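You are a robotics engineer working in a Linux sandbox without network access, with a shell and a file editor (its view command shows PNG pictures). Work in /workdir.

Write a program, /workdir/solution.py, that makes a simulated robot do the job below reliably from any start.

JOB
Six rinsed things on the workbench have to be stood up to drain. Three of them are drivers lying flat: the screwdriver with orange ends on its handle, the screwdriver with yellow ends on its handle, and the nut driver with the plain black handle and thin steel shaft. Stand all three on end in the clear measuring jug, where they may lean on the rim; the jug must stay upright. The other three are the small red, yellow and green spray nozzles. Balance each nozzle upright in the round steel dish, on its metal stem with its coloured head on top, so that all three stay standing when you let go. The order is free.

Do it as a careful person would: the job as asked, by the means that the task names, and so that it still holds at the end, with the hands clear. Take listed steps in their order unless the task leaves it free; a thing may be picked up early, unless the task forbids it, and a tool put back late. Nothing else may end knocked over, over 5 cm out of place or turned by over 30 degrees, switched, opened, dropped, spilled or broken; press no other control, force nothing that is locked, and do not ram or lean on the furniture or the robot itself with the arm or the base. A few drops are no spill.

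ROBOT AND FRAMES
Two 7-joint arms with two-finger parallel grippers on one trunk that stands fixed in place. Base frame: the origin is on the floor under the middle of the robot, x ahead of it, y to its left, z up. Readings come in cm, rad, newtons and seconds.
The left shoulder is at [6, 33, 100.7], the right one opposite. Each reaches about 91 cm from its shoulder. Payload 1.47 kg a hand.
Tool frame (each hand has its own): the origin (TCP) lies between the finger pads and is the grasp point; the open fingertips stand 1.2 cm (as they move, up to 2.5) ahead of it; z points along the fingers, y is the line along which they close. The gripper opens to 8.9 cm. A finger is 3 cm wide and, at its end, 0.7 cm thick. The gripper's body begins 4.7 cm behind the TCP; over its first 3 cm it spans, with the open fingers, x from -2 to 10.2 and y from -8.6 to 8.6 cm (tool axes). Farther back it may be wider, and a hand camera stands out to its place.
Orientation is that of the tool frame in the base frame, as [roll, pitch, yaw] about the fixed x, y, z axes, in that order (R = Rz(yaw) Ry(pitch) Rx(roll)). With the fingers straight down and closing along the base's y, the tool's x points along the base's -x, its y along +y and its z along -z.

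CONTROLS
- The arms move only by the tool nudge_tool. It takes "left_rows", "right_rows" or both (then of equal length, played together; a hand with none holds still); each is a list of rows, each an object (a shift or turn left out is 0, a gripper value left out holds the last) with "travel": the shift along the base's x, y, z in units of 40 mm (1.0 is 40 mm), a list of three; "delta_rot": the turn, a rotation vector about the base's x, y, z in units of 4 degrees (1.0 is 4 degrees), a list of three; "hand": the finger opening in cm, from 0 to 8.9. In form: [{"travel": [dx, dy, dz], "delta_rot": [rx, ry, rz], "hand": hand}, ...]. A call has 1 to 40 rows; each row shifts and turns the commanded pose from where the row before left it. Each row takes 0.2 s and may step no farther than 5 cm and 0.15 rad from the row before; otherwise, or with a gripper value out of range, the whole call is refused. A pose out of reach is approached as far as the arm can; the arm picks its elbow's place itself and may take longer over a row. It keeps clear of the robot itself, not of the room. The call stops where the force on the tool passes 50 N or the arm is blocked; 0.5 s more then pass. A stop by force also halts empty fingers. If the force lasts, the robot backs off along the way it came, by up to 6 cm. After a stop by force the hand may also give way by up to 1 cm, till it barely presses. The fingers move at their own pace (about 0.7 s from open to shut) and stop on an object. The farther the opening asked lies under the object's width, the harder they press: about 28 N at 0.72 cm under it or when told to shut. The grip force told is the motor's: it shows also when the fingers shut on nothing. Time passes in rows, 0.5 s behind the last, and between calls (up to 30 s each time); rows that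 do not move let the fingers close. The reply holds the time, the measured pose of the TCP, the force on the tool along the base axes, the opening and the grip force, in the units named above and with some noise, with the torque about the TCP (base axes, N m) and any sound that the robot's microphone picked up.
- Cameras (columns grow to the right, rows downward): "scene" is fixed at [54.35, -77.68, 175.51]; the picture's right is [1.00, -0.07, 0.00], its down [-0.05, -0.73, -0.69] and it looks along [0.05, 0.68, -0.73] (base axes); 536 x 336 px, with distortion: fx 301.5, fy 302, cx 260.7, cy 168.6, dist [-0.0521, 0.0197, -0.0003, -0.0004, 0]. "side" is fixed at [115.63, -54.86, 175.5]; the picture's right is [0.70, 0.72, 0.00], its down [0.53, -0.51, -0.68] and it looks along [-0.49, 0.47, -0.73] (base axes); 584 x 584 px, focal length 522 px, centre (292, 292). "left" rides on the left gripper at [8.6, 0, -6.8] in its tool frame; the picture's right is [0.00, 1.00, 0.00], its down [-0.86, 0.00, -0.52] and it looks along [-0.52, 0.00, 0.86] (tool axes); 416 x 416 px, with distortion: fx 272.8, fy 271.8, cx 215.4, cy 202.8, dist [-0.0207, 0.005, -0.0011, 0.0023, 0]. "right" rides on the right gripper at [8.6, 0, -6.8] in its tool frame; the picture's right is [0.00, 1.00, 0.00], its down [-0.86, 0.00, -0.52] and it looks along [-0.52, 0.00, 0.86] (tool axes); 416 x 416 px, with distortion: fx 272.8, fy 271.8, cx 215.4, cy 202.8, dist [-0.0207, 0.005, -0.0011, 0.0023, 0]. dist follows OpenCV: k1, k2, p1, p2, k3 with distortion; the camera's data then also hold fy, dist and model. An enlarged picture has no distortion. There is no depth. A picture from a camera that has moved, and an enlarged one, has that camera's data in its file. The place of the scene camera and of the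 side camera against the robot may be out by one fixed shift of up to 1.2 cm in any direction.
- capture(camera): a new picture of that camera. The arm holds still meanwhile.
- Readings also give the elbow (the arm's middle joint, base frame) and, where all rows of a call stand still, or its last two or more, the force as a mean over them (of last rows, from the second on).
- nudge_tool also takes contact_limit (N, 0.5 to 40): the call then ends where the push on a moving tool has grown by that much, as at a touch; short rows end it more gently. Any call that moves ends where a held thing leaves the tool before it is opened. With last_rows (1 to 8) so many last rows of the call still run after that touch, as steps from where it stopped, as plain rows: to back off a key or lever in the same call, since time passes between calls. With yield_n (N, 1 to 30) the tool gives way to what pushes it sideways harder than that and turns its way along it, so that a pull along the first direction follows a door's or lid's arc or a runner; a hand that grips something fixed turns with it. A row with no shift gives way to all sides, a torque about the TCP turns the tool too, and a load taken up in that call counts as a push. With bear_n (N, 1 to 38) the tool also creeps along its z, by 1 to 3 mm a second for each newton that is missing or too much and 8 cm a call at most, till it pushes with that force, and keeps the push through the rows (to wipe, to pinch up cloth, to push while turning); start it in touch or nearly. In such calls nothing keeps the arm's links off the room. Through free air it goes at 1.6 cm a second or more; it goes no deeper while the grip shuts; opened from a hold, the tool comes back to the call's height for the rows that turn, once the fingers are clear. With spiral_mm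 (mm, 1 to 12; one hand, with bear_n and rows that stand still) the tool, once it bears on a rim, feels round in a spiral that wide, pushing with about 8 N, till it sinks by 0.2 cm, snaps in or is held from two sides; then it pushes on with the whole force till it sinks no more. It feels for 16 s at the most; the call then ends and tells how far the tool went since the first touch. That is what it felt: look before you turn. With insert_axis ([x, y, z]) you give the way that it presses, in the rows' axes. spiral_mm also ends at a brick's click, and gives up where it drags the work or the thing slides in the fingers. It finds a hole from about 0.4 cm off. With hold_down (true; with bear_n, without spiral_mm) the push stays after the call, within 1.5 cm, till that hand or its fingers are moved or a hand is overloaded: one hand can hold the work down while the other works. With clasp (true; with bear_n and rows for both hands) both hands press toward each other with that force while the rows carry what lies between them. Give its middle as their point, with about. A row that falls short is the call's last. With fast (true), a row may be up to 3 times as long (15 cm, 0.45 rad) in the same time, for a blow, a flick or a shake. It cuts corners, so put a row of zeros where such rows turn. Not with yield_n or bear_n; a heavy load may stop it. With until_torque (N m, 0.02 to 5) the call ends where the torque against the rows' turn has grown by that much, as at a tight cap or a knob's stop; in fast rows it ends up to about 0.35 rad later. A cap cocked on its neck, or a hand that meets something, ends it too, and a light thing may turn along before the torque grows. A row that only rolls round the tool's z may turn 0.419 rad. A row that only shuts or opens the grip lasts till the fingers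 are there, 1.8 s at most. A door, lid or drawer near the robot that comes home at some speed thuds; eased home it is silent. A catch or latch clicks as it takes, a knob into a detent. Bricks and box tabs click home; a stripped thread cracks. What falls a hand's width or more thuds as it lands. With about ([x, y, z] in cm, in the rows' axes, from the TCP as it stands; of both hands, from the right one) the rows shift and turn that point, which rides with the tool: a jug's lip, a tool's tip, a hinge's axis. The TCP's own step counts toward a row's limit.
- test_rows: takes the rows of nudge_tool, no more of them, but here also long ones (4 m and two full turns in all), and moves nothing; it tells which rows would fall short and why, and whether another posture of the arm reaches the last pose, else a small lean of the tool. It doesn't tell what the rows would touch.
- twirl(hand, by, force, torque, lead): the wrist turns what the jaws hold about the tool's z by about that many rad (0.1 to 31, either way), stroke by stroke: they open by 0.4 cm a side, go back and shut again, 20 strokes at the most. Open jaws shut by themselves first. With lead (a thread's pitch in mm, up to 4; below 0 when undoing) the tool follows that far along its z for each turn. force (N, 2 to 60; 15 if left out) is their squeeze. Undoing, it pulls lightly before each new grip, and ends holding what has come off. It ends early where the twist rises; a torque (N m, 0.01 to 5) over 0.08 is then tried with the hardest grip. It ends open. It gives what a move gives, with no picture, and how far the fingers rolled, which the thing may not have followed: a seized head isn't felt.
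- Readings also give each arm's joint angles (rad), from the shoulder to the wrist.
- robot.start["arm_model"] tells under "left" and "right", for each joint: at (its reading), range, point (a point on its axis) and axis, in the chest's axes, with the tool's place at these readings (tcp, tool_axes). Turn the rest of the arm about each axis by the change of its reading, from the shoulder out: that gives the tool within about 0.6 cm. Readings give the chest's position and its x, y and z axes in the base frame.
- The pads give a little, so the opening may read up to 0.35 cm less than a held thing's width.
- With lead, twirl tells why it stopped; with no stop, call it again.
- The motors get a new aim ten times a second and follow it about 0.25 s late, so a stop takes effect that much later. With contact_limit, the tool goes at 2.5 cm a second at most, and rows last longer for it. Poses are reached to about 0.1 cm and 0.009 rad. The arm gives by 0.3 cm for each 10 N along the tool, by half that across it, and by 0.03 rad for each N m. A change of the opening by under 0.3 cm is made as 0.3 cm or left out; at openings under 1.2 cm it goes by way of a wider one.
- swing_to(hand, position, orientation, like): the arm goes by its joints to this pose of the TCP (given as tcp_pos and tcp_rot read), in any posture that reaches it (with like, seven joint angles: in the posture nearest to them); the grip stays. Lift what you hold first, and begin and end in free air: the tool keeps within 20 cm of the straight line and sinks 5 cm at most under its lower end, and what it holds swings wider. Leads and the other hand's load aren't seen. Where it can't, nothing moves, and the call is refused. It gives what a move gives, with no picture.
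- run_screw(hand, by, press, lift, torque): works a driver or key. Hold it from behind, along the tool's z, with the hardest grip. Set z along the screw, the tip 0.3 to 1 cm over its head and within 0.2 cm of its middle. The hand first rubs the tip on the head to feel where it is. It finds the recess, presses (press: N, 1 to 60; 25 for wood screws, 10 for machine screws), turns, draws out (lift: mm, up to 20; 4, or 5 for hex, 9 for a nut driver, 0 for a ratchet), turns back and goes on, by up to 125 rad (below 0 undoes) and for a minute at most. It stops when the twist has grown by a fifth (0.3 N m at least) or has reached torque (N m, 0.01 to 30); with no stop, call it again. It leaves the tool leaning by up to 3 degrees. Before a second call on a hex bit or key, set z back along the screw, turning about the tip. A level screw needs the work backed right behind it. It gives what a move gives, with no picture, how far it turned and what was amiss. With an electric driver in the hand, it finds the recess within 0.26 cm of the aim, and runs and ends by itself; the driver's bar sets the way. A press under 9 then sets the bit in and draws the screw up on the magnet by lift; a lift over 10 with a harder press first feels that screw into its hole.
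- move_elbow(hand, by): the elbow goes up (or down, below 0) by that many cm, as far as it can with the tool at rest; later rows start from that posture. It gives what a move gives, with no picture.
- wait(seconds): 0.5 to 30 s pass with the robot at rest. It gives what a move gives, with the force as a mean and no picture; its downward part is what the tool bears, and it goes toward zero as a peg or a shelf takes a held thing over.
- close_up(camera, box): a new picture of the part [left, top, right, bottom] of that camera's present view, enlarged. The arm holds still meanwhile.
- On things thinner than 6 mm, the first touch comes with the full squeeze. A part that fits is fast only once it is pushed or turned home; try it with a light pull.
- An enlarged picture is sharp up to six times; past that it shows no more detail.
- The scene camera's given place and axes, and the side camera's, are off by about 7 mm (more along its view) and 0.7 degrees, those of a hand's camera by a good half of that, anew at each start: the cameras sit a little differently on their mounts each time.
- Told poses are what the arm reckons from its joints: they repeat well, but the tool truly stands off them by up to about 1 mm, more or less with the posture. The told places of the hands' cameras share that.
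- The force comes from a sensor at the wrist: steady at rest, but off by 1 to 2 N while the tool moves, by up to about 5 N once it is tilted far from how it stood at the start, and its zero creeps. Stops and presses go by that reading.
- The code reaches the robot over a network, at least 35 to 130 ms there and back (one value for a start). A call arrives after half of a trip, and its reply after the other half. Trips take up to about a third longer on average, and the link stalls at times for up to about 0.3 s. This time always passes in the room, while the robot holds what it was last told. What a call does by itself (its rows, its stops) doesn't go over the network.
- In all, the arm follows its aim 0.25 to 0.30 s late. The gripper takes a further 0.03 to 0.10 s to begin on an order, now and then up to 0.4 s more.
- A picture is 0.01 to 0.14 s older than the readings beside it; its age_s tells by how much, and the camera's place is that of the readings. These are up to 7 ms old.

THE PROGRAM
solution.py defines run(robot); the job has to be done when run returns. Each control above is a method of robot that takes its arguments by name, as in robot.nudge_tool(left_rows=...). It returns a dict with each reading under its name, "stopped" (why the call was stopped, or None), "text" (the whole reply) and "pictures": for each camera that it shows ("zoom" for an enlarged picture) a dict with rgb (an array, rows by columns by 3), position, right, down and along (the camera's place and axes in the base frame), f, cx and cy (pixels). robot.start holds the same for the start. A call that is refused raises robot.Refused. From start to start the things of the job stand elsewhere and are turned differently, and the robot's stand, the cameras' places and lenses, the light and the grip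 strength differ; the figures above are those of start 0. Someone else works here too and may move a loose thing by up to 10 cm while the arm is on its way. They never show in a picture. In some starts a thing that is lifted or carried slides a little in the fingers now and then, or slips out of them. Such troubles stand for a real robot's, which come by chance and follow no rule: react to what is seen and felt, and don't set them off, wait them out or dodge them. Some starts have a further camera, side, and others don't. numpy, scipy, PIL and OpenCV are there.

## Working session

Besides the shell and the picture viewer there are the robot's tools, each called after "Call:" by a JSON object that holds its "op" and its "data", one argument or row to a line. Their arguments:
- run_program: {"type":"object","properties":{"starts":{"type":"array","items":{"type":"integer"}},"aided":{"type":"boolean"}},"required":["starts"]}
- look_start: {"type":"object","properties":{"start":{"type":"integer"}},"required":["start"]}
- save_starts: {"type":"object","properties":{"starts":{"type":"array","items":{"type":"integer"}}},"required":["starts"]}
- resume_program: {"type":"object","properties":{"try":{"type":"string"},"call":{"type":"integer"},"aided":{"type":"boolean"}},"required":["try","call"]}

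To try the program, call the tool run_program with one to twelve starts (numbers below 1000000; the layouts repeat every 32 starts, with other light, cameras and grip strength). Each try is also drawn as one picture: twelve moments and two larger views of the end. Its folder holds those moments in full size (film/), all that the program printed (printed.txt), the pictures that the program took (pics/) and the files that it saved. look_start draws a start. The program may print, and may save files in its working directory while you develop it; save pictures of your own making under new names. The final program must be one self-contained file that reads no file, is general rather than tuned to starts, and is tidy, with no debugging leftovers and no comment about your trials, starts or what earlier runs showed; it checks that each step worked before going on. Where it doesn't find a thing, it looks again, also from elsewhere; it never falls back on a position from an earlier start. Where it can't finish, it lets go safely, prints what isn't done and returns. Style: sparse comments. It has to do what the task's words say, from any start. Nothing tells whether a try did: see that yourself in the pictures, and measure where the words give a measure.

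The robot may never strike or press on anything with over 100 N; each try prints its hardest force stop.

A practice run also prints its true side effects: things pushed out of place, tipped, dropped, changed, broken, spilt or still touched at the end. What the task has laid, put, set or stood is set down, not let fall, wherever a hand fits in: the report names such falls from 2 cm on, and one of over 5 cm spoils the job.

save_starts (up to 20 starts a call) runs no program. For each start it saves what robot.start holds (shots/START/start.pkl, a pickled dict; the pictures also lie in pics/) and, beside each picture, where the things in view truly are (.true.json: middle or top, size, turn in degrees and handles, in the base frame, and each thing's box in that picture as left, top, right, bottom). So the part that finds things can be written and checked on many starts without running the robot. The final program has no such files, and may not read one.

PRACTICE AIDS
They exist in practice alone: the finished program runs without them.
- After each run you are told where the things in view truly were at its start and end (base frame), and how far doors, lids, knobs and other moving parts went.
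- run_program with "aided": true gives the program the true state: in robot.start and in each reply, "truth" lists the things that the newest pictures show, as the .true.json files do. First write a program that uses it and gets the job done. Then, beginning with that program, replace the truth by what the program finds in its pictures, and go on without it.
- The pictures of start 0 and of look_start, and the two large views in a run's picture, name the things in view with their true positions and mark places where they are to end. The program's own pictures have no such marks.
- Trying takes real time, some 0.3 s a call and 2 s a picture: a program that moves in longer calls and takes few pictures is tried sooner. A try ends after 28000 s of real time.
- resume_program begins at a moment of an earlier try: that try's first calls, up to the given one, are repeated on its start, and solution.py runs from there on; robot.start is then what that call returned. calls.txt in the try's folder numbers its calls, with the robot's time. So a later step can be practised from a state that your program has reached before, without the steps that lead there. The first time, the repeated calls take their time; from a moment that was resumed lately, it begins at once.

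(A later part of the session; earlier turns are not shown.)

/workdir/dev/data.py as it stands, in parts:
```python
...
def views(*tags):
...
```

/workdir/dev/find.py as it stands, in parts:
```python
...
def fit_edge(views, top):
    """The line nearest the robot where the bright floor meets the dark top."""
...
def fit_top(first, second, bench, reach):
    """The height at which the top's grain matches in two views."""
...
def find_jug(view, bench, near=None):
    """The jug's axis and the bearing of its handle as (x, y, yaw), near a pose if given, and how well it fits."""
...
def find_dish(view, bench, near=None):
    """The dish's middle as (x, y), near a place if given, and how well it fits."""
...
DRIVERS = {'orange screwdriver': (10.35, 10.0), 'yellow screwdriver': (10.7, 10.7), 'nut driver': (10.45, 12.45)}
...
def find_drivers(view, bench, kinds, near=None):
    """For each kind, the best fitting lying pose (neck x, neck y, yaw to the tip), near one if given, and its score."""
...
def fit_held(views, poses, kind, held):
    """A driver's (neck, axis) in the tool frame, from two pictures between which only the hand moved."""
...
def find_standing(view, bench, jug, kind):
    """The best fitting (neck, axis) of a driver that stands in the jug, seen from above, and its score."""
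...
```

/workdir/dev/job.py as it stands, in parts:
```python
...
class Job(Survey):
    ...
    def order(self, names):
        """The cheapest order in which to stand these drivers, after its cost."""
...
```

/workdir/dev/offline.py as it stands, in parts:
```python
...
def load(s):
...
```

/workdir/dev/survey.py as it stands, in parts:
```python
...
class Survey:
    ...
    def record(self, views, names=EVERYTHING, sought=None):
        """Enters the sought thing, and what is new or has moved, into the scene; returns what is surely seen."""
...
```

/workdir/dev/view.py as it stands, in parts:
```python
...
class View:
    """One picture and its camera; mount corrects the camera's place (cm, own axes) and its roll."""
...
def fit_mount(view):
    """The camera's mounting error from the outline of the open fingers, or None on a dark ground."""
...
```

Call:
{"op": "run_program", "data": {
  "starts": [123,124,125,126,127,98,99,102,128,129,132,133],
  "aided": true
}}

```text
start 123: the program ran to its end; ended at 606 s after 280 calls; force stops 0; side effects: none; picture: runs/022_start123/film.png
truly, at the start (base frame, cm): cross screwdriver middle [70.0, 29.0, 87.5], turned 0.0 degrees; measuring jug middle [63.8, 15.1, 93.2], turned 75.0 degrees; flat screwdriver middle [70.0, 35.0, 87.5], turned 0.0 degrees; nut driver middle [69.9, 54.8, 87.5], turned 170.0 degrees; spray nozzle middle [78.7, -29.3, 87.5], turned -15.0 degrees; steel parts dish middle [65.8, -10.6, 88.1], turned 128.0 degrees; spray nozzle middle [61.7, -33.6, 87.5], turned 66.0 degrees; spray nozzle middle [74.5, -34.1, 87.5], turned -112.0 degrees
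truly, at the end (base frame, cm): cross screwdriver middle [66.1, 12.8, 96.5], turned 159.0 degrees; measuring jug middle [63.8, 15.1, 93.2], turned 76.0 degrees; flat screwdriver middle [60.4, 11.1, 96.9], turned 46.0 degrees; nut driver middle [62.3, 17.6, 97.7], turned -86.0 degrees; spray nozzle middle [65.4, -13.7, 88.9], turned 63.0 degrees; steel parts dish middle [65.8, -10.6, 88.1], turned 128.0 degrees; spray nozzle middle [63.8, -8.9, 88.9], turned 27.0 degrees; spray nozzle middle [68.4, -9.9, 88.9], turned -91.0 degrees
truly, parts that move: on button slides from 0 (shut) to 4 (open) mm: -0 at the start, -0 to -0 on the way, -0 at the end; off button slides from 0 (shut) to 4 (open) mm: -0 at the start, -0 to -0 on the way, -0 at the end; wheel turns from 0 (shut) to 360 (open) degrees: -0 at the start, -0 to -0 on the way, -0 at the end; warning tag turns from 0 (shut) to 80 (open) degrees: -0 at the start, -0 to -0 on the way, -0 at the end; coupler sleeve slides from 0 (shut) to 5 (open) mm: -0 at the start, -0 to -0 on the way, -0 at the end; pressure knob turns from 0 (shut) to 330 (open) degrees: 0 at the start, 0 to 0 on the way, 0 at the end; torque setting grip turns from 0 (shut) to 300 (open) degrees: 0 at the start, 0 to 0 on the way, 0 at the end
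All six things stand.

start 124: the program ran to its end; ended at 584 s after 276 calls; force stops 0; side effects: none; picture: runs/022_start124/film.png
truly, at the start (base frame, cm): cross screwdriver middle [70.0, 29.0, 87.5], turned 0.0 degrees; measuring jug middle [68.0, 15.2, 93.2], turned 32.0 degrees; flat screwdriver middle [70.0, 35.0, 87.5], turned 0.0 degrees; nut driver middle [71.3, 47.7, 87.5], turned -46.0 degrees; spray nozzle middle [61.6, -12.3, 87.5], turned -115.0 degrees; steel parts dish middle [78.2, -3.2, 88.1], turned -1.0 degrees; spray nozzle middle [62.6, -25.3, 87.5], turned 171.0 degrees; spray nozzle middle [63.2, -17.1, 87.5], turned -159.0 degrees
truly, at the end (base frame, cm): cross screwdriver middle [65.7, 17.7, 96.4], turned -89.0 degrees; measuring jug middle [68.0, 15.2, 93.2], turned 32.0 degrees; flat screwdriver middle [63.4, 11.8, 96.6], turned 28.0 degrees; nut driver middle [70.2, 13.4, 97.8], turned 158.0 degrees; spray nozzle middle [80.3, -5.0, 88.9], turned -52.0 degrees; steel parts dish middle [78.2, -3.2, 88.1], turned -1.0 degrees; spray nozzle middle [77.7, -0.5, 88.9], turned -159.0 degrees; spray nozzle middle [76.4, -5.5, 88.9], turned -151.0 degrees
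truly, parts that move: on button slides from 0 (shut) to 4 (open) mm: -0 at the start, -0 to -0 on the way, -0 at the end; off button slides from 0 (shut) to 4 (open) mm: -0 at the start, -0 to -0 on the way, -0 at the end; wheel turns from 0 (shut) to 360 (open) degrees: -0 at the start, -0 to -0 on the way, -0 at the end; warning tag turns from 0 (shut) to 80 (open) degrees: -0 at the start, -0 to -0 on the way, -0 at the end; coupler sleeve slides from 0 (shut) to 5 (open) mm: -0 at the start, -0 to -0 on the way, -0 at the end; pressure knob turns from 0 (shut) to 330 (open) degrees: 0 at the start, 0 to 0 on the way, 0 at the end; torque setting grip turns from 0 (shut) to 300 (open) degrees: 0 at the start, 0 to 0 on the way, 0 at the end
All six things stand.

start 125: the program ran to its end; ended at 1179 s after 600 calls; force stops 0; side effects: none; picture: runs/022_start125/film.png
truly, at the start (base frame, cm): cross screwdriver middle [60.6, 18.6, 87.5], turned 1.0 degrees; measuring jug middle [60.2, 3.6, 93.2], turned 85.0 degrees; flat screwdriver middle [65.0, 25.0, 87.5], turned 0.0 degrees; nut driver middle [63.7, 39.3, 87.5], turned -17.0 degrees; spray nozzle middle [53.7, -54.5, 87.5], turned 131.0 degrees; steel parts dish middle [61.3, -16.0, 88.1], turned -167.0 degrees; spray nozzle middle [75.5, -38.4, 87.5], turned -87.0 degrees; spray nozzle middle [59.7, -44.7, 87.5], turned 37.0 degrees
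truly, at the end (base frame, cm): cross screwdriver middle [62.9, 0.4, 96.5], turned 144.0 degrees; measuring jug middle [60.1, 3.1, 93.2], turned 90.0 degrees; flat screwdriver middle [57.0, 0.1, 96.9], turned 39.0 degrees; nut driver middle [60.1, 5.7, 97.7], turned -95.0 degrees; spray nozzle middle [62.7, -14.0, 88.9], turned 62.0 degrees; steel parts dish middle [61.3, -16.0, 88.1], turned -167.0 degrees; spray nozzle middle [61.2, -19.1, 88.9], turned -58.0 degrees; spray nozzle middle [59.3, -13.0, 88.9], turned -102.0 degrees; coupler sleeve middle [86.8, 26.8, 120.9], slid to -0.0 (shut 0.0, open 0.5)
truly, parts that move: coupler sleeve slides from 0 (shut) to 5 (open) mm: -0 at the start, -0 to -0 on the way, -0 at the end; on button slides from 0 (shut) to 4 (open) mm: -0 at the start, -0 to -0 on the way, -0 at the end; off button slides from 0 (shut) to 4 (open) mm: -0 at the start, -0 to -0 on the way, -0 at the end; wheel turns from 0 (shut) to 360 (open) degrees: -0 at the start, -0 to -0 on the way, -0 at the end; warning tag turns from 0 (shut) to 80 (open) degrees: -0 at the start, -0 to -0 on the way, -0 at the end; pressure knob turns from 0 (shut) to 330 (open) degrees: 0 at the start, 0 to 0 on the way, 0 at the end; torque setting grip turns from 0 (shut) to 300 (open) degrees: 0 at the start, 0 to 0 on the way, 0 at the end; pliers handle turns from 0 (shut) to 24 (open) degrees: 16 at the start, 16 to 16 on the way, 16 at the end
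yellow screwdriver: the grip missed
red nozzle: it slipped out of the fingers
red nozzle: it slipped out of the fingers
red nozzle: it slipped out of the fingers
green nozzle: it slipped out of the fingers
green nozzle: it slipped out of the fingers
yellow nozzle: the yellow nozzle was not where it had been
yellow nozzle: the yellow nozzle was not where it had been
yellow nozzle: the yellow nozzle was not where it had been
yellow nozzle: the yellow nozzle was not where it had been
All six things stand.

start 126: the program ran to its end; ended at 624 s after 279 calls; force stops 0; side effects: none; picture: runs/022_start126/film.png
truly, at the start (base frame, cm): cross screwdriver middle [70.9, 26.1, 87.5], turned -21.0 degrees; measuring jug middle [65.7, 8.9, 93.2], turned -159.0 degrees; flat screwdriver middle [69.9, 45.6, 87.5], turned 165.0 degrees; nut driver middle [70.0, 36.0, 87.5], turned 0.0 degrees; spray nozzle middle [65.8, -29.6, 87.5], turned -81.0 degrees; steel parts dish middle [67.0, -14.9, 88.1], turned -100.0 degrees; spray nozzle middle [78.6, -30.7, 87.5], turned -144.0 degrees; spray nozzle middle [65.7, -58.5, 87.5], turned 52.0 degrees
truly, at the end (base frame, cm): cross screwdriver middle [70.0, 10.7, 96.2], turned -153.0 degrees; measuring jug middle [65.5, 8.8, 93.2], turned -157.0 degrees; flat screwdriver middle [66.5, 12.8, 96.9], turned -100.0 degrees; nut driver middle [62.9, 9.4, 97.7], turned -13.0 degrees; spray nozzle middle [67.5, -12.3, 88.9], turned -6.0 degrees; steel parts dish middle [67.0, -14.9, 88.1], turned -100.0 degrees; spray nozzle middle [68.8, -16.8, 88.9], turned 171.0 degrees; spray nozzle middle [64.0, -15.9, 88.9], turned 92.0 degrees
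truly, parts that move: on button slides from 0 (shut) to 4 (open) mm: -0 at the start, -0 to -0 on the way, -0 at the end; off button slides from 0 (shut) to 4 (open) mm: -0 at the start, -0 to -0 on the way, -0 at the end; wheel turns from 0 (shut) to 360 (open) degrees: -0 at the start, -0 to -0 on the way, -0 at the end; coupler sleeve slides from 0 (shut) to 5 (open) mm: -0 at the start, -0 to -0 on the way, -0 at the end; warning tag turns from 0 (shut) to 80 (open) degrees: -0 at the start, -0 to -0 on the way, -0 at the end; pressure knob turns from 0 (shut) to 330 (open) degrees: 0 at the start, 0 to 0 on the way, 0 at the end; torque setting grip turns from 0 (shut) to 300 (open) degrees: 0 at the start, 0 to 0 on the way, 0 at the end; pliers handle turns from 0 (shut) to 24 (open) degrees: 16 at the start, 16 to 16 on the way, 16 at the end
All six things stand.

start 127: the program ran to its end; ended at 585 s after 276 calls; force stops 0; side effects: none; picture: runs/022_start127/film.png
truly, at the start (base frame, cm): cross screwdriver middle [70.0, 29.0, 87.5], turned 0.0 degrees; measuring jug middle [72.5, 11.9, 93.2], turned 83.0 degrees; flat screwdriver middle [70.0, 35.0, 87.5], turned 0.0 degrees; nut driver middle [63.5, 51.2, 87.5], turned -54.0 degrees; spray nozzle middle [68.5, -43.5, 87.5], turned 41.0 degrees; steel parts dish middle [74.0, -8.4, 88.1], turned -178.0 degrees; spray nozzle middle [61.5, -35.9, 87.5], turned 131.0 degrees; spray nozzle middle [78.1, -23.2, 87.5], turned -37.0 degrees
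truly, at the end (base frame, cm): cross screwdriver middle [71.1, 13.9, 96.4], turned -94.0 degrees; measuring jug middle [72.4, 11.9, 93.2], turned 82.0 degrees; flat screwdriver middle [74.9, 9.4, 96.9], turned 150.0 degrees; nut driver middle [68.9, 7.8, 97.7], turned 43.0 degrees; spray nozzle middle [74.7, -5.9, 88.9], turned 130.0 degrees; steel parts dish middle [74.0, -8.4, 88.1], turned -178.0 degrees; spray nozzle middle [76.2, -10.2, 88.9], turned 93.0 degrees; spray nozzle middle [71.4, -9.4, 88.9], turned -25.0 degrees
truly, parts that move: on button slides from 0 (shut) to 4 (open) mm: -0 at the start, -0 to -0 on the way, -0 at the end; off button slides from 0 (shut) to 4 (open) mm: -0 at the start, -0 to -0 on the way, -0 at the end; wheel turns from 0 (shut) to 360 (open) degrees: -0 at the start, -0 to -0 on the way, -0 at the end; warning tag turns from 0 (shut) to 80 (open) degrees: -0 at the start, -0 to -0 on the way, -0 at the end; coupler sleeve slides from 0 (shut) to 5 (open) mm: -0 at the start, -0 to -0 on the way, -0 at the end; pressure knob turns from 0 (shut) to 330 (open) degrees: 0 at the start, 0 to 0 on the way, 0 at the end; torque setting grip turns from 0 (shut) to 300 (open) degrees: 0 at the start, 0 to 0 on the way, 0 at the end; motor fan turns from 0 (shut) to 360 (open) degrees: 0 at the start, 0 to 0 on the way, 0 at the end
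All six things stand.

start 98: the program ran to its end; ended at 623 s after 284 calls; force stops 0; side effects: none; picture: runs/022_start98/film.png
truly, at the start (base frame, cm): cross screwdriver middle [70.0, -29.0, 87.5], turned -45.0 degrees; measuring jug middle [62.0, -41.1, 93.2], turned 52.0 degrees; flat screwdriver middle [74.3, -24.7, 87.5], turned -45.0 degrees; nut driver middle [83.2, -8.0, 87.5], turned 52.0 degrees; spray nozzle middle [24.2, -76.1, 87.5], turned 58.0 degrees; steel parts dish middle [47.7, -58.5, 88.1], turned -21.0 degrees; spray nozzle middle [15.1, -78.1, 87.5], turned 158.0 degrees; spray nozzle middle [28.9, -55.1, 87.5], turned -109.0 degrees; on button middle [67.5, -62.1, 121.4], slid to -0.0 (shut 0.0, open 0.4); off button middle [67.5, -62.1, 119.4], slid to -0.0 (shut 0.0, open 0.4)
truly, at the end (base frame, cm): cross screwdriver middle [58.1, -45.1, 96.3], turned 59.0 degrees; measuring jug middle [62.0, -41.1, 93.2], turned 52.0 degrees; flat screwdriver middle [59.6, -38.9, 96.9], turned -78.0 degrees; nut driver middle [64.6, -42.8, 97.8], turned 168.0 degrees; spray nozzle middle [47.4, -61.5, 88.9], turned 46.0 degrees; steel parts dish middle [47.7, -58.5, 88.1], turned -21.0 degrees; spray nozzle middle [49.9, -57.3, 88.9], turned -94.0 degrees; spray nozzle middle [45.0, -58.0, 88.9], turned -176.0 degrees; on button middle [67.5, -62.1, 121.4], slid to -0.0 (shut 0.0, open 0.4); off button middle [67.5, -62.1, 119.4], slid to -0.0 (shut 0.0, open 0.4); wheel middle [67.9, -58.4, 96.2], turned to -0.0 degrees (shut 0.0, open 360.0)
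truly, parts that move: on button slides from 0 (shut) to 4 (open) mm: -0 at the start, -0 to -0 on the way, -0 at the end; off button slides from 0 (shut) to 4 (open) mm: -0 at the start, -0 to -0 on the way, -0 at the end; wheel turns from 0 (shut) to 360 (open) degrees: -0 at the start, -0 to -0 on the way, -0 at the end; warning tag turns from 0 (shut) to 80 (open) degrees: -0 at the start, -0 to -0 on the way, -0 at the end; coupler sleeve slides from 0 (shut) to 5 (open) mm: -0 at the start, -0 to -0 on the way, -0 at the end; pressure knob turns from 0 (shut) to 330 (open) degrees: 0 at the start, 0 to 0 on the way, 0 at the end
All six things stand.

start 99: the program ran to its end; ended at 597 s after 278 calls; force stops 0; side effects: none; picture: runs/022_start99/film.png
truly, at the start (base frame, cm): cross screwdriver middle [70.0, 24.0, 87.5], turned 0.0 degrees; measuring jug middle [75.3, 3.9, 93.2], turned 23.0 degrees; flat screwdriver middle [70.0, 30.0, 87.5], turned 0.0 degrees; nut driver middle [70.0, 45.2, 87.5], turned -70.0 degrees; spray nozzle middle [81.9, -13.4, 87.5], turned -67.0 degrees; steel parts dish middle [65.5, -29.6, 88.1], turned 5.0 degrees; spray nozzle middle [65.2, -45.0, 87.5], turned -25.0 degrees; spray nozzle middle [59.3, -55.3, 87.5], turned 79.0 degrees
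truly, at the end (base frame, cm): cross screwdriver middle [76.5, 2.3, 96.5], turned 155.0 degrees; measuring jug middle [75.4, 3.9, 93.2], turned 23.0 degrees; flat screwdriver middle [69.9, 1.6, 96.7], turned 31.0 degrees; nut driver middle [73.3, 7.4, 97.7], turned -89.0 degrees; spray nozzle middle [68.3, -30.4, 88.9], turned -46.0 degrees; steel parts dish middle [65.5, -29.6, 88.1], turned 5.0 degrees; spray nozzle middle [65.0, -27.0, 88.9], turned -86.0 degrees; spray nozzle middle [63.4, -31.4, 88.9], turned 150.0 degrees
truly, parts that move: on button slides from 0 (shut) to 4 (open) mm: -0 at the start, -0 to -0 on the way, -0 at the end; off button slides from 0 (shut) to 4 (open) mm: -0 at the start, -0 to -0 on the way, -0 at the end; wheel turns from 0 (shut) to 360 (open) degrees: -0 at the start, -0 to -0 on the way, -0 at the end; coupler sleeve slides from 0 (shut) to 5 (open) mm: -0 at the start, -0 to -0 on the way, -0 at the end; warning tag turns from 0 (shut) to 80 (open) degrees: -0 at the start, -0 to -0 on the way, -0 at the end; pressure knob turns from 0 (shut) to 330 (open) degrees: 0 at the start, 0 to 0 on the way, 0 at the end; torque setting grip turns from 0 (shut) to 300 (open) degrees: 0 at the start, 0 to 0 on the way, 0 at the end; motor fan turns from 0 (shut) to 360 (open) degrees: 0 at the start, 0 to 0 on the way, 0 at the end
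All six things stand.

start 102: the program ran to its end; ended at 584 s after 275 calls; force stops 0; side effects: none; picture: runs/022_start102/film.png
truly, at the start (base frame, cm): cross screwdriver middle [65.2, 28.7, 87.5], turned -180.0 degrees; measuring jug middle [66.2, 10.2, 93.2], turned 153.0 degrees; flat screwdriver middle [65.6, 44.7, 87.5], turned -169.0 degrees; nut driver middle [70.0, 36.0, 87.5], turned 0.0 degrees; spray nozzle middle [60.5, -33.2, 87.5], turned -106.0 degrees; steel parts dish middle [76.0, -13.0, 88.1], turned -114.0 degrees; spray nozzle middle [71.7, -27.8, 87.5], turned -115.0 degrees; spray nozzle middle [60.1, -17.7, 87.5], turned -4.0 degrees
truly, at the end (base frame, cm): cross screwdriver middle [64.9, 7.6, 96.3], turned 51.0 degrees; measuring jug middle [66.2, 10.2, 93.2], turned 153.0 degrees; flat screwdriver middle [66.8, 13.3, 96.9], turned -90.0 degrees; nut driver middle [71.3, 8.0, 97.7], turned 155.0 degrees; spray nozzle middle [75.2, -15.6, 88.9], turned -30.0 degrees; steel parts dish middle [76.0, -13.0, 88.1], turned -114.0 degrees; spray nozzle middle [73.9, -11.1, 88.9], turned -164.0 degrees; spray nozzle middle [78.7, -12.3, 88.9], turned -3.0 degrees
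truly, parts that move: on button slides from 0 (shut) to 4 (open) mm: -0 at the start, -0 to -0 on the way, -0 at the end; off button slides from 0 (shut) to 4 (open) mm: -0 at the start, -0 to -0 on the way, -0 at the end; wheel turns from 0 (shut) to 360 (open) degrees: -0 at the start, -0 to -0 on the way, -0 at the end; coupler sleeve slides from 0 (shut) to 5 (open) mm: -0 at the start, -0 to -0 on the way, -0 at the end; warning tag turns from 0 (shut) to 80 (open) degrees: -0 at the start, -0 to -0 on the way, -0 at the end; pressure knob turns from 0 (shut) to 330 (open) degrees: 0 at the start, 0 to 0 on the way, 0 at the end; torque setting grip turns from 0 (shut) to 300 (open) degrees: 0 at the start, 0 to 0 on the way, 0 at the end; motor fan turns from 0 (shut) to 360 (open) degrees: 0 at the start, 0 to 0 on the way, 0 at the end
All six things stand.

start 128: the program ran to its end; ended at 659 s after 299 calls; force stops 0; side effects: none; picture: runs/022_start128/film.png
truly, at the start (base frame, cm): cross screwdriver middle [75.0, 29.0, 87.5], turned 0.0 degrees; measuring jug middle [75.7, 13.7, 93.2], turned 65.0 degrees; flat screwdriver middle [75.0, 35.0, 87.5], turned 0.0 degrees; nut driver middle [65.9, 51.9, 87.5], turned 75.0 degrees; spray nozzle middle [72.4, -36.3, 87.5], turned -29.0 degrees; steel parts dish middle [74.6, -11.0, 88.1], turned 113.0 degrees; spray nozzle middle [80.3, -46.2, 87.5], turned 46.0 degrees; spray nozzle middle [79.4, -36.9, 87.5], turned 22.0 degrees
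truly, at the end (base frame, cm): cross screwdriver middle [72.3, 9.6, 96.3], turned 42.0 degrees; measuring jug middle [75.7, 13.7, 93.2], turned 65.0 degrees; flat screwdriver middle [77.8, 11.0, 97.0], turned 165.0 degrees; nut driver middle [74.0, 16.1, 97.6], turned -78.0 degrees; spray nozzle middle [75.0, -8.2, 88.9], turned 52.0 degrees; steel parts dish middle [74.6, -11.0, 88.1], turned 113.0 degrees; spray nozzle middle [76.5, -12.8, 88.9], turned 13.0 degrees; spray nozzle middle [71.8, -11.9, 88.9], turned 43.0 degrees
truly, parts that move: on button slides from 0 (shut) to 4 (open) mm: -0 at the start, -0 to -0 on the way, -0 at the end; off button slides from 0 (shut) to 4 (open) mm: -0 at the start, -0 to -0 on the way, -0 at the end; wheel turns from 0 (shut) to 360 (open) degrees: -0 at the start, -0 to -0 on the way, -0 at the end; warning tag turns from 0 (shut) to 80 (open) degrees: -0 at the start, -0 to -0 on the way, -0 at the end; coupler sleeve slides from 0 (shut) to 5 (open) mm: -0 at the start, -0 to -0 on the way, -0 at the end; pressure knob turns from 0 (shut) to 330 (open) degrees: 0 at the start, 0 to 0 on the way, 0 at the end; torque setting grip turns from 0 (shut) to 300 (open) degrees: 0 at the start, 0 to 0 on the way, 0 at the end; motor fan turns from 0 (shut) to 360 (open) degrees: 0 at the start, 0 to 0 on the way, 0 at the end
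nut driver: the grip missed
All six things stand.

start 129: the program did not end by itself; ended at 40 s after 26 calls; force stops 0; side effects: none; picture: runs/022_start129/film.png
truly, at the start (base frame, cm): cross screwdriver middle [65.0, 19.0, 87.5], turned 0.0 degrees; measuring jug middle [63.1, 4.1, 93.2], turned -48.0 degrees; flat screwdriver middle [63.0, 35.5, 87.5], turned -84.0 degrees; nut driver middle [73.1, 39.6, 87.5], turned -86.0 degrees; spray nozzle middle [56.2, -28.8, 87.5], turned -164.0 degrees; steel parts dish middle [59.5, -17.2, 88.1], turned 15.0 degrees; spray nozzle middle [75.4, -47.1, 87.5], turned 67.0 degrees; spray nozzle middle [64.3, -42.2, 87.5], turned -32.0 degrees
truly, at the end (base frame, cm): cross screwdriver middle [65.0, 19.0, 87.5], turned 0.0 degrees; measuring jug middle [63.1, 4.1, 93.2], turned -48.0 degrees; flat screwdriver middle [63.0, 35.5, 87.5], turned -84.0 degrees; nut driver middle [73.1, 39.6, 87.5], turned -86.0 degrees; spray nozzle middle [56.2, -28.8, 87.5], turned -164.0 degrees; steel parts dish middle [59.5, -17.2, 88.1], turned 15.0 degrees; spray nozzle middle [75.4, -47.1, 87.5], turned 67.0 degrees; spray nozzle middle [64.3, -42.2, 87.5], turned -32.0 degrees; coupler sleeve middle [86.8, 26.8, 120.9], slid to -0.0 (shut 0.0, open 0.5)
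truly, parts that move: coupler sleeve slides from 0 (shut) to 5 (open) mm: -0 at the start, -0 to -0 on the way, -0 at the end; on button slides from 0 (shut) to 4 (open) mm: -0 at the start, -0 to -0 on the way, -0 at the end; off button slides from 0 (shut) to 4 (open) mm: -0 at the start, -0 to -0 on the way, -0 at the end; wheel turns from 0 (shut) to 360 (open) degrees: -0 at the start, -0 to -0 on the way, -0 at the end; warning tag turns from 0 (shut) to 80 (open) degrees: -0 at the start, -0 to -0 on the way, -0 at the end; pressure knob turns from 0 (shut) to 330 (open) degrees: 0 at the start, 0 to 0 on the way, 0 at the end; torque setting grip turns from 0 (shut) to 300 (open) degrees: 0 at the start, 0 to 0 on the way, 0 at the end; pliers handle turns from 0 (shut) to 24 (open) degrees: 16 at the start, 16 to 16 on the way, 16 at the end

start 132: the program ran to its end; ended at 583 s after 278 calls; force stops 0; side effects: none; picture: runs/022_start132/film.png
truly, at the start (base frame, cm): cross screwdriver middle [65.0, 24.0, 87.5], turned 0.0 degrees; measuring jug middle [60.1, 8.0, 93.2], turned 174.0 degrees; flat screwdriver middle [65.0, 30.0, 87.5], turned 0.0 degrees; nut driver middle [67.0, 45.7, 87.5], turned -121.0 degrees; spray nozzle middle [62.8, -40.3, 87.5], turned -3.0 degrees; steel parts dish middle [72.9, -13.3, 88.1], turned -172.0 degrees; spray nozzle middle [69.9, -24.5, 87.5], turned 169.0 degrees; spray nozzle middle [73.5, -42.4, 87.5], turned 168.0 degrees
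truly, at the end (base frame, cm): cross screwdriver middle [58.6, 5.8, 96.4], turned 36.0 degrees; measuring jug middle [60.1, 8.0, 93.2], turned 174.0 degrees; flat screwdriver middle [64.8, 6.7, 97.0], turned 149.0 degrees; nut driver middle [61.3, 11.7, 97.8], turned -95.0 degrees; spray nozzle middle [74.8, -15.2, 88.9], turned -40.0 degrees; steel parts dish middle [72.9, -13.3, 88.1], turned -172.0 degrees; spray nozzle middle [73.5, -10.7, 88.9], turned -162.0 degrees; spray nozzle middle [70.3, -14.1, 88.9], turned -168.0 degrees; coupler sleeve middle [86.8, 31.8, 120.9], slid to -0.0 (shut 0.0, open 0.5)
truly, parts that move: coupler sleeve slides from 0 (shut) to 5 (open) mm: -0 at the start, -0 to -0 on the way, -0 at the end; on button slides from 0 (shut) to 4 (open) mm: -0 at the start, -0 to -0 on the way, -0 at the end; off button slides from 0 (shut) to 4 (open) mm: -0 at the start, -0 to -0 on the way, -0 at the end; wheel turns from 0 (shut) to 360 (open) degrees: -0 at the start, -0 to -0 on the way, -0 at the end; warning tag turns from 0 (shut) to 80 (open) degrees: -0 at the start, -0 to -0 on the way, -0 at the end; pressure knob turns from 0 (shut) to 330 (open) degrees: 0 at the start, 0 to 0 on the way, 0 at the end; torque setting grip turns from 0 (shut) to 300 (open) degrees: 0 at the start, 0 to 0 on the way, 0 at the end; motor fan turns from 0 (shut) to 360 (open) degrees: 0 at the start, 0 to 0 on the way, 0 at the end
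All six things stand.

start 133: the program ran to its end; ended at 598 s after 279 calls; force stops 0; side effects: none; picture: runs/022_start133/film.png
truly, at the start (base frame, cm): cross screwdriver middle [70.0, 24.0, 87.5], turned 0.0 degrees; measuring jug middle [70.3, 10.7, 93.2], turned 148.0 degrees; flat screwdriver middle [70.0, 30.0, 87.5], turned 0.0 degrees; nut driver middle [66.2, 44.7, 87.5], turned -88.0 degrees; spray nozzle middle [75.9, -40.8, 87.5], turned 168.0 degrees; steel parts dish middle [69.8, -15.3, 88.1], turned -100.0 degrees; spray nozzle middle [81.4, -45.4, 87.5], turned 123.0 degrees; spray nozzle middle [63.5, -32.3, 87.5], turned 7.0 degrees
truly, at the end (base frame, cm): cross screwdriver middle [70.5, 13.3, 96.4], turned -91.0 degrees; measuring jug middle [70.3, 10.7, 93.2], turned 148.0 degrees; flat screwdriver middle [68.5, 7.3, 96.9], turned 41.0 degrees; nut driver middle [75.1, 8.9, 97.8], turned 166.0 degrees; spray nozzle middle [71.8, -17.2, 88.9], turned 130.0 degrees; steel parts dish middle [69.8, -15.3, 88.1], turned -100.0 degrees; spray nozzle middle [70.3, -12.5, 88.9], turned -113.0 degrees; spray nozzle middle [67.4, -16.6, 88.9], turned 22.0 degrees
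truly, parts that move: on button slides from 0 (shut) to 4 (open) mm: -0 at the start, -0 to -0 on the way, -0 at the end; wheel turns from 0 (shut) to 360 (open) degrees: -0 at the start, -0 to -0 on the way, -0 at the end; coupler sleeve slides from 0 (shut) to 5 (open) mm: -0 at the start, -0 to -0 on the way, -0 at the end; warning tag turns from 0 (shut) to 80 (open) degrees: -0 at the start, -0 to -0 on the way, -0 at the end; pressure knob turns from 0 (shut) to 330 (open) degrees: 0 at the start, 0 to 0 on the way, 0 at the end; torque setting grip turns from 0 (shut) to 300 (open) degrees: 0 at the start, 0 to 0 on the way, 0 at the end; off button slides from 0 (shut) to 4 (open) mm: -0 at the start, -0 to -0 on the way, -0 at the end; motor fan turns from 0 (shut) to 360 (open) degrees: 0 at the start, 0 to 0 on the way, 0 at the end
All six things stand.
```

```bash
cd /workdir/runs/022_start129; ls -la . ; cat printed.txt; tail -8 calls.txt; tail -20 log.txt | cut -c1-200; dmesg 2>/dev/null | tail -5; free -m; cat /sys/fs/cgroup/memory.max /sys/fs/cgroup/memory.peak /sys/fs/cgroup/memory.events 2>/dev/null
```

```text
total 1320
drwxr-xr-x  4 agent agent    4096 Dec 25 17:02 .
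drwxr-xr-x 89 agent agent    4096 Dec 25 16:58 ..
-rw-r--r--  1 agent agent     451 Jan  1  1970 calls.txt
drwxr-xr-x  2 agent agent    4096 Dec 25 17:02 film
-rw-r--r--  1 agent agent 1233943 Jan  1  1970 film.png
-rw-r--r--  1 agent agent    2032 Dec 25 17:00 log.txt
drwxr-xr-x  2 agent agent    4096 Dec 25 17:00 pics
-rw-r--r--  1 agent agent       0 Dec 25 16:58 printed.txt
-rw-r--r--  1 agent agent   89252 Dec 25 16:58 solution.py
19 30.7 s capture
20 33.6 s nudge_tool
21 35.8 s nudge_tool
22 36.8 s wait
23 36.9 s capture
24 39.3 s nudge_tool
25 40.3 s wait
26 40.4 s capture
  15.2 #8 mount [-0.12  0.3   0.69  0.04]
  16.9 #10 route 1 1.8
  22.0 #11   l nudge [ 58.26   0.21 122.74] w 8.88 g 0.1 F [-0.3  0.6 -0.5] T [-9. -8. -4.]  
  22.0 #11    off 0.49 [ 0.67  0.48 -0.04  0.72 -0.19  1.65  0.59]
  23.1 #13 route 1 1.0
  26.4 #14   l nudge [ 58.14  24.95 122.58] w 8.88 g 0.0 F [-0.3  0.3 -1. ] T [-5. -9. -2.]  
  26.4 #14    off 0.29 [ 0.18 -0.02 -0.    1.43 -0.06  1.39  0.18]
  27.5 #16 route 1 0.8
  29.6 #17   l nudge [ 58.06  50.   122.66] w 8.88 g 0.1 F [-0.6  0.4 -1. ] T [ -6. -14.  -3.]  
  29.6 #17    off 0.01 [-0.37  0.08  0.01  1.31  0.12  1.43 -0.37]
  30.6 #19 route 1 1.2
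  33.6 #20   l nudge [ 44.03  37.18 126.09] w 8.88 g 0.2 F [-1.2  1.  -1.3] T [-10. -27.  -9.]  
  33.6 #20    off 0.2 [-0.15 -0.79 -0.01  2.2   0.13  0.96 -0.19]
  33.6 #20 route 1 1.1
  35.8 #21   r nudge [ 58.24 -24.94 122.65] w 8.88 g 0.1 F [ 0.3  0.1 -0.4] T [-2.  1. -1.]  
  35.8 #21    off 0.06 [ 0.18 -0.01 -0.    1.42 -0.06  1.39  0.18]
  36.8 #23 route 1 0.9
  39.3 #24   r nudge [ 58.22 -49.92 122.65] w 8.88 g 0.0 F [-0.3  0.   0.2] T [-2. -4. -1.]  
  39.3 #24    off 0.32 [-0.37  0.08  0.01  1.31  0.12  1.43 -0.36]
  40.3 #26 top 85.9 0.49055243
               total        used        free      shared  buff/cache   available
Mem:            3984         348        3373          13         488        3635
Swap:              0           0           0
```

```bash
cd /workdir/runs/022_start129; ls pics; cat pics/$(ls pics | grep json | tail -1) | head -c 900; echo; head -12 log.txt | cut -c1-150; cat /workdir/dev/rec.py | head -30
```

```text
000_left.json
000_left.png
000_right.json
000_right.png
000_scene.json
000_scene.png
000_side.json
000_side.png
004_left.json
004_left.png
006_left.json
006_left.png
010_right.json
010_right.png
012_right.json
012_right.png
016_left.json
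016_left.png
020_left.json
020_left.png
023_left.json
023_left.png
028_right.json
028_right.png
032_right.json
032_right.png
{"position": [64.15, -49.98, 131.99], "right": [0.0007, -1.0, -0.0003], "down": [-0.9807, -0.0008, 0.1953], "along": [-0.1953, 0.0001, -0.9807], "f": 272.8, "cx": 215.4, "cy": 202.8, "fy": 271.8, "dist": [-0.0207, 0.005, -0.0011, 0.0023, 0], "model": "radial", "age_s": 0.032}
   0.0 #0 == prepare
   5.7 #1   l nudge [ 44.01  36.99 125.98] w 8.88 g 0.1 F [-0.9  1.1 -1.5] T [-12. -26. -12.]  
   5.7 #1    TRUE cross screwdriver [65.  19.  87.5] 0.0 0
   5.7 #1    TRUE measuring jug [63.1  4.1 93.2] -48.0 0
   5.7 #1    TRUE flat screwdriver [63.  35.5 87.5] -84.0 0
   5.7 #1    TRUE nut driver [73.1 39.6 87.5] -86.0 0
   5.7 #1    TRUE spray nozzle [ 56.2 -28.8  87.5] -164.0 0
   5.7 #1    TRUE steel parts dish [ 59.5 -17.2  88.1] 15.0 0
   5.7 #1    TRUE spray nozzle [ 75.4 -47.1  87.5] 67.0 0
   5.7 #1    TRUE spray nozzle [ 64.3 -42.2  87.5] -32.0 0
   5.7 #1    off 0.01 [-0.15 -0.79 -0.01  2.2   0.13  0.96 -0.19]
   6.8 #3 mount [ 0.27 -0.41  0.06  0.16]
"""recorded pictures of full runs, with truth"""
import sys; sys.path.insert(0,'/workdir/dev')
import pickle,glob,re,numpy as np
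from find import *
np.set_printoptions(precision=2, suppress=True, linewidth=170)
TN={'cross screwdriver':'orange screwdriver','flat screwdriver':'yellow screwdriver','nut driver':'nut driver'}
def runs(pat='0[1-9][0-9]'):
    for d in sorted(glob.glob(f'/workdir/runs/{pat}_start*')):
        if int(d.split('/')[-1][:3])<14: continue
        try: P=pickle.load(open(d+'/views.pkl','rb'))
        except Exception: continue
        if not P or not P[0]['truth']: continue
        l=[l for l in open(d+'/log.txt') if ' bench ' in l][-1].split()
        yield d.split('/')[-1],P,Bench(86.0 if d.endswith('start52') else float(l[-3]),float(l[-1]),float(l[-2]))
def view(p): return View(p['pic'],p['mount'])
def lying(p):
    out={}
    for t in p['truth'] or []:
        if t['name'] in TN and t['centre'][2]<87.8:
            k=TN[t['name']]; b,tip=DRIVERS[k]
            out[k]=np.r_[(np.array(t['centre'])-heading(t['yaw'])*(tip-b)/2)[:2],t['yaw']]
    return out
def jug(p):
    for t in p['truth'] or []:
        if t['name']=='measuring jug': return np.r_[(np.array(t['centre'])-1.45*heading(t['yaw']))[:2],t['yaw']]
def dish(p):
    for t in p['truth'] or []:
        if 'dish' in t['name']: return np.array(t['centre'][:2])
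```

```bash
cd /workdir/dev; cat > /tmp/t_mem.py <<'EOF'
import sys; sys.path.insert(0,'/workdir/dev')
from offline import *
import tracemalloc, resource
from PIL import Image
D='/workdir/runs/022_start129/pics/'
def V(n):
    p=json.load(open(D+n+'.json')); p['rgb']=np.array(Image.open(D+n+'.png').convert('RGB'))
    return View(p, np.array([0.27,-0.41,0.06,0.16]) if 'left' in n else np.array([-0.12,0.3,0.69,0.04]))
first=[V('006_left'),V('012_right')]; views=[V(n) for n in ('016_left','020_left','023_left','028_right','032_right')]
tracemalloc.start()
def M(name,f):
    tracemalloc.reset_peak(); t=time.process_time(); r=f(); print(name,'peak %.0f MB'%(tracemalloc.get_traced_memory()[1]/1e6),'rss',resource.getrusage(0).ru_maxrss//1000,'%.1fs'%(time.process_time()-t),flush=True); return r
M('mount',lambda:fit_mount(first[0]))
b=M('edge',lambda:fit_edge(first+views,85.9))
M('top',lambda:fit_top(views[0],views[1],b,4))
for v in views[:3]:
    for k in DRIVERS: M(k,lambda:find_drivers(v,b,[k]))
    j=M('jug',lambda:find_jug(v,b)); M('dish',lambda:find_dish(v,b))
M('standing',lambda:find_standing(views[0],b,np.array([62,5,0.]),'nut driver'))
M('standing',lambda:find_standing(views[0],b,np.array([62,5,0.]),'orange screwdriver'))
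M('held',lambda:fit_held(views[:2],[(np.array([60,0,110.]),np.eye(3))]*2,'nut driver',(np.array([-5.,0,1]),np.array([-1.,0,0]))))
J=load(1); M('record',lambda:J.record(views))
J=load(1); M('order',lambda:J.order(list(DRIVERS)))
EOF
python /tmp/t_mem.py
```

```text
mount peak 53 MB rss 173 0.4s
edge peak 53 MB rss 185 3.2s
top peak 26 MB rss 185 0.9s
orange screwdriver peak 66 MB rss 189 0.4s
yellow screwdriver peak 66 MB rss 193 0.5s
nut driver peak 417 MB rss 570 2.1s
jug peak 44 MB rss 570 0.4s
dish peak 39 MB rss 570 0.2s
orange screwdriver peak 66 MB rss 570 0.4s
yellow screwdriver peak 66 MB rss 570 0.4s
nut driver peak 417 MB rss 570 2.2s
jug peak 44 MB rss 570 0.5s
dish peak 39 MB rss 570 0.2s
orange screwdriver peak 66 MB rss 570 0.5s
yellow screwdriver peak 66 MB rss 570 0.5s
nut driver peak 417 MB rss 570 2.1s
jug peak 44 MB rss 570 0.5s
dish peak 39 MB rss 570 0.2s
standing peak 49 MB rss 570 0.7s
standing peak 48 MB rss 570 0.7s
held peak 15 MB rss 570 0.3s
record peak 420 MB rss 573 16.8s
order peak 4 MB rss 573 24.0s
```

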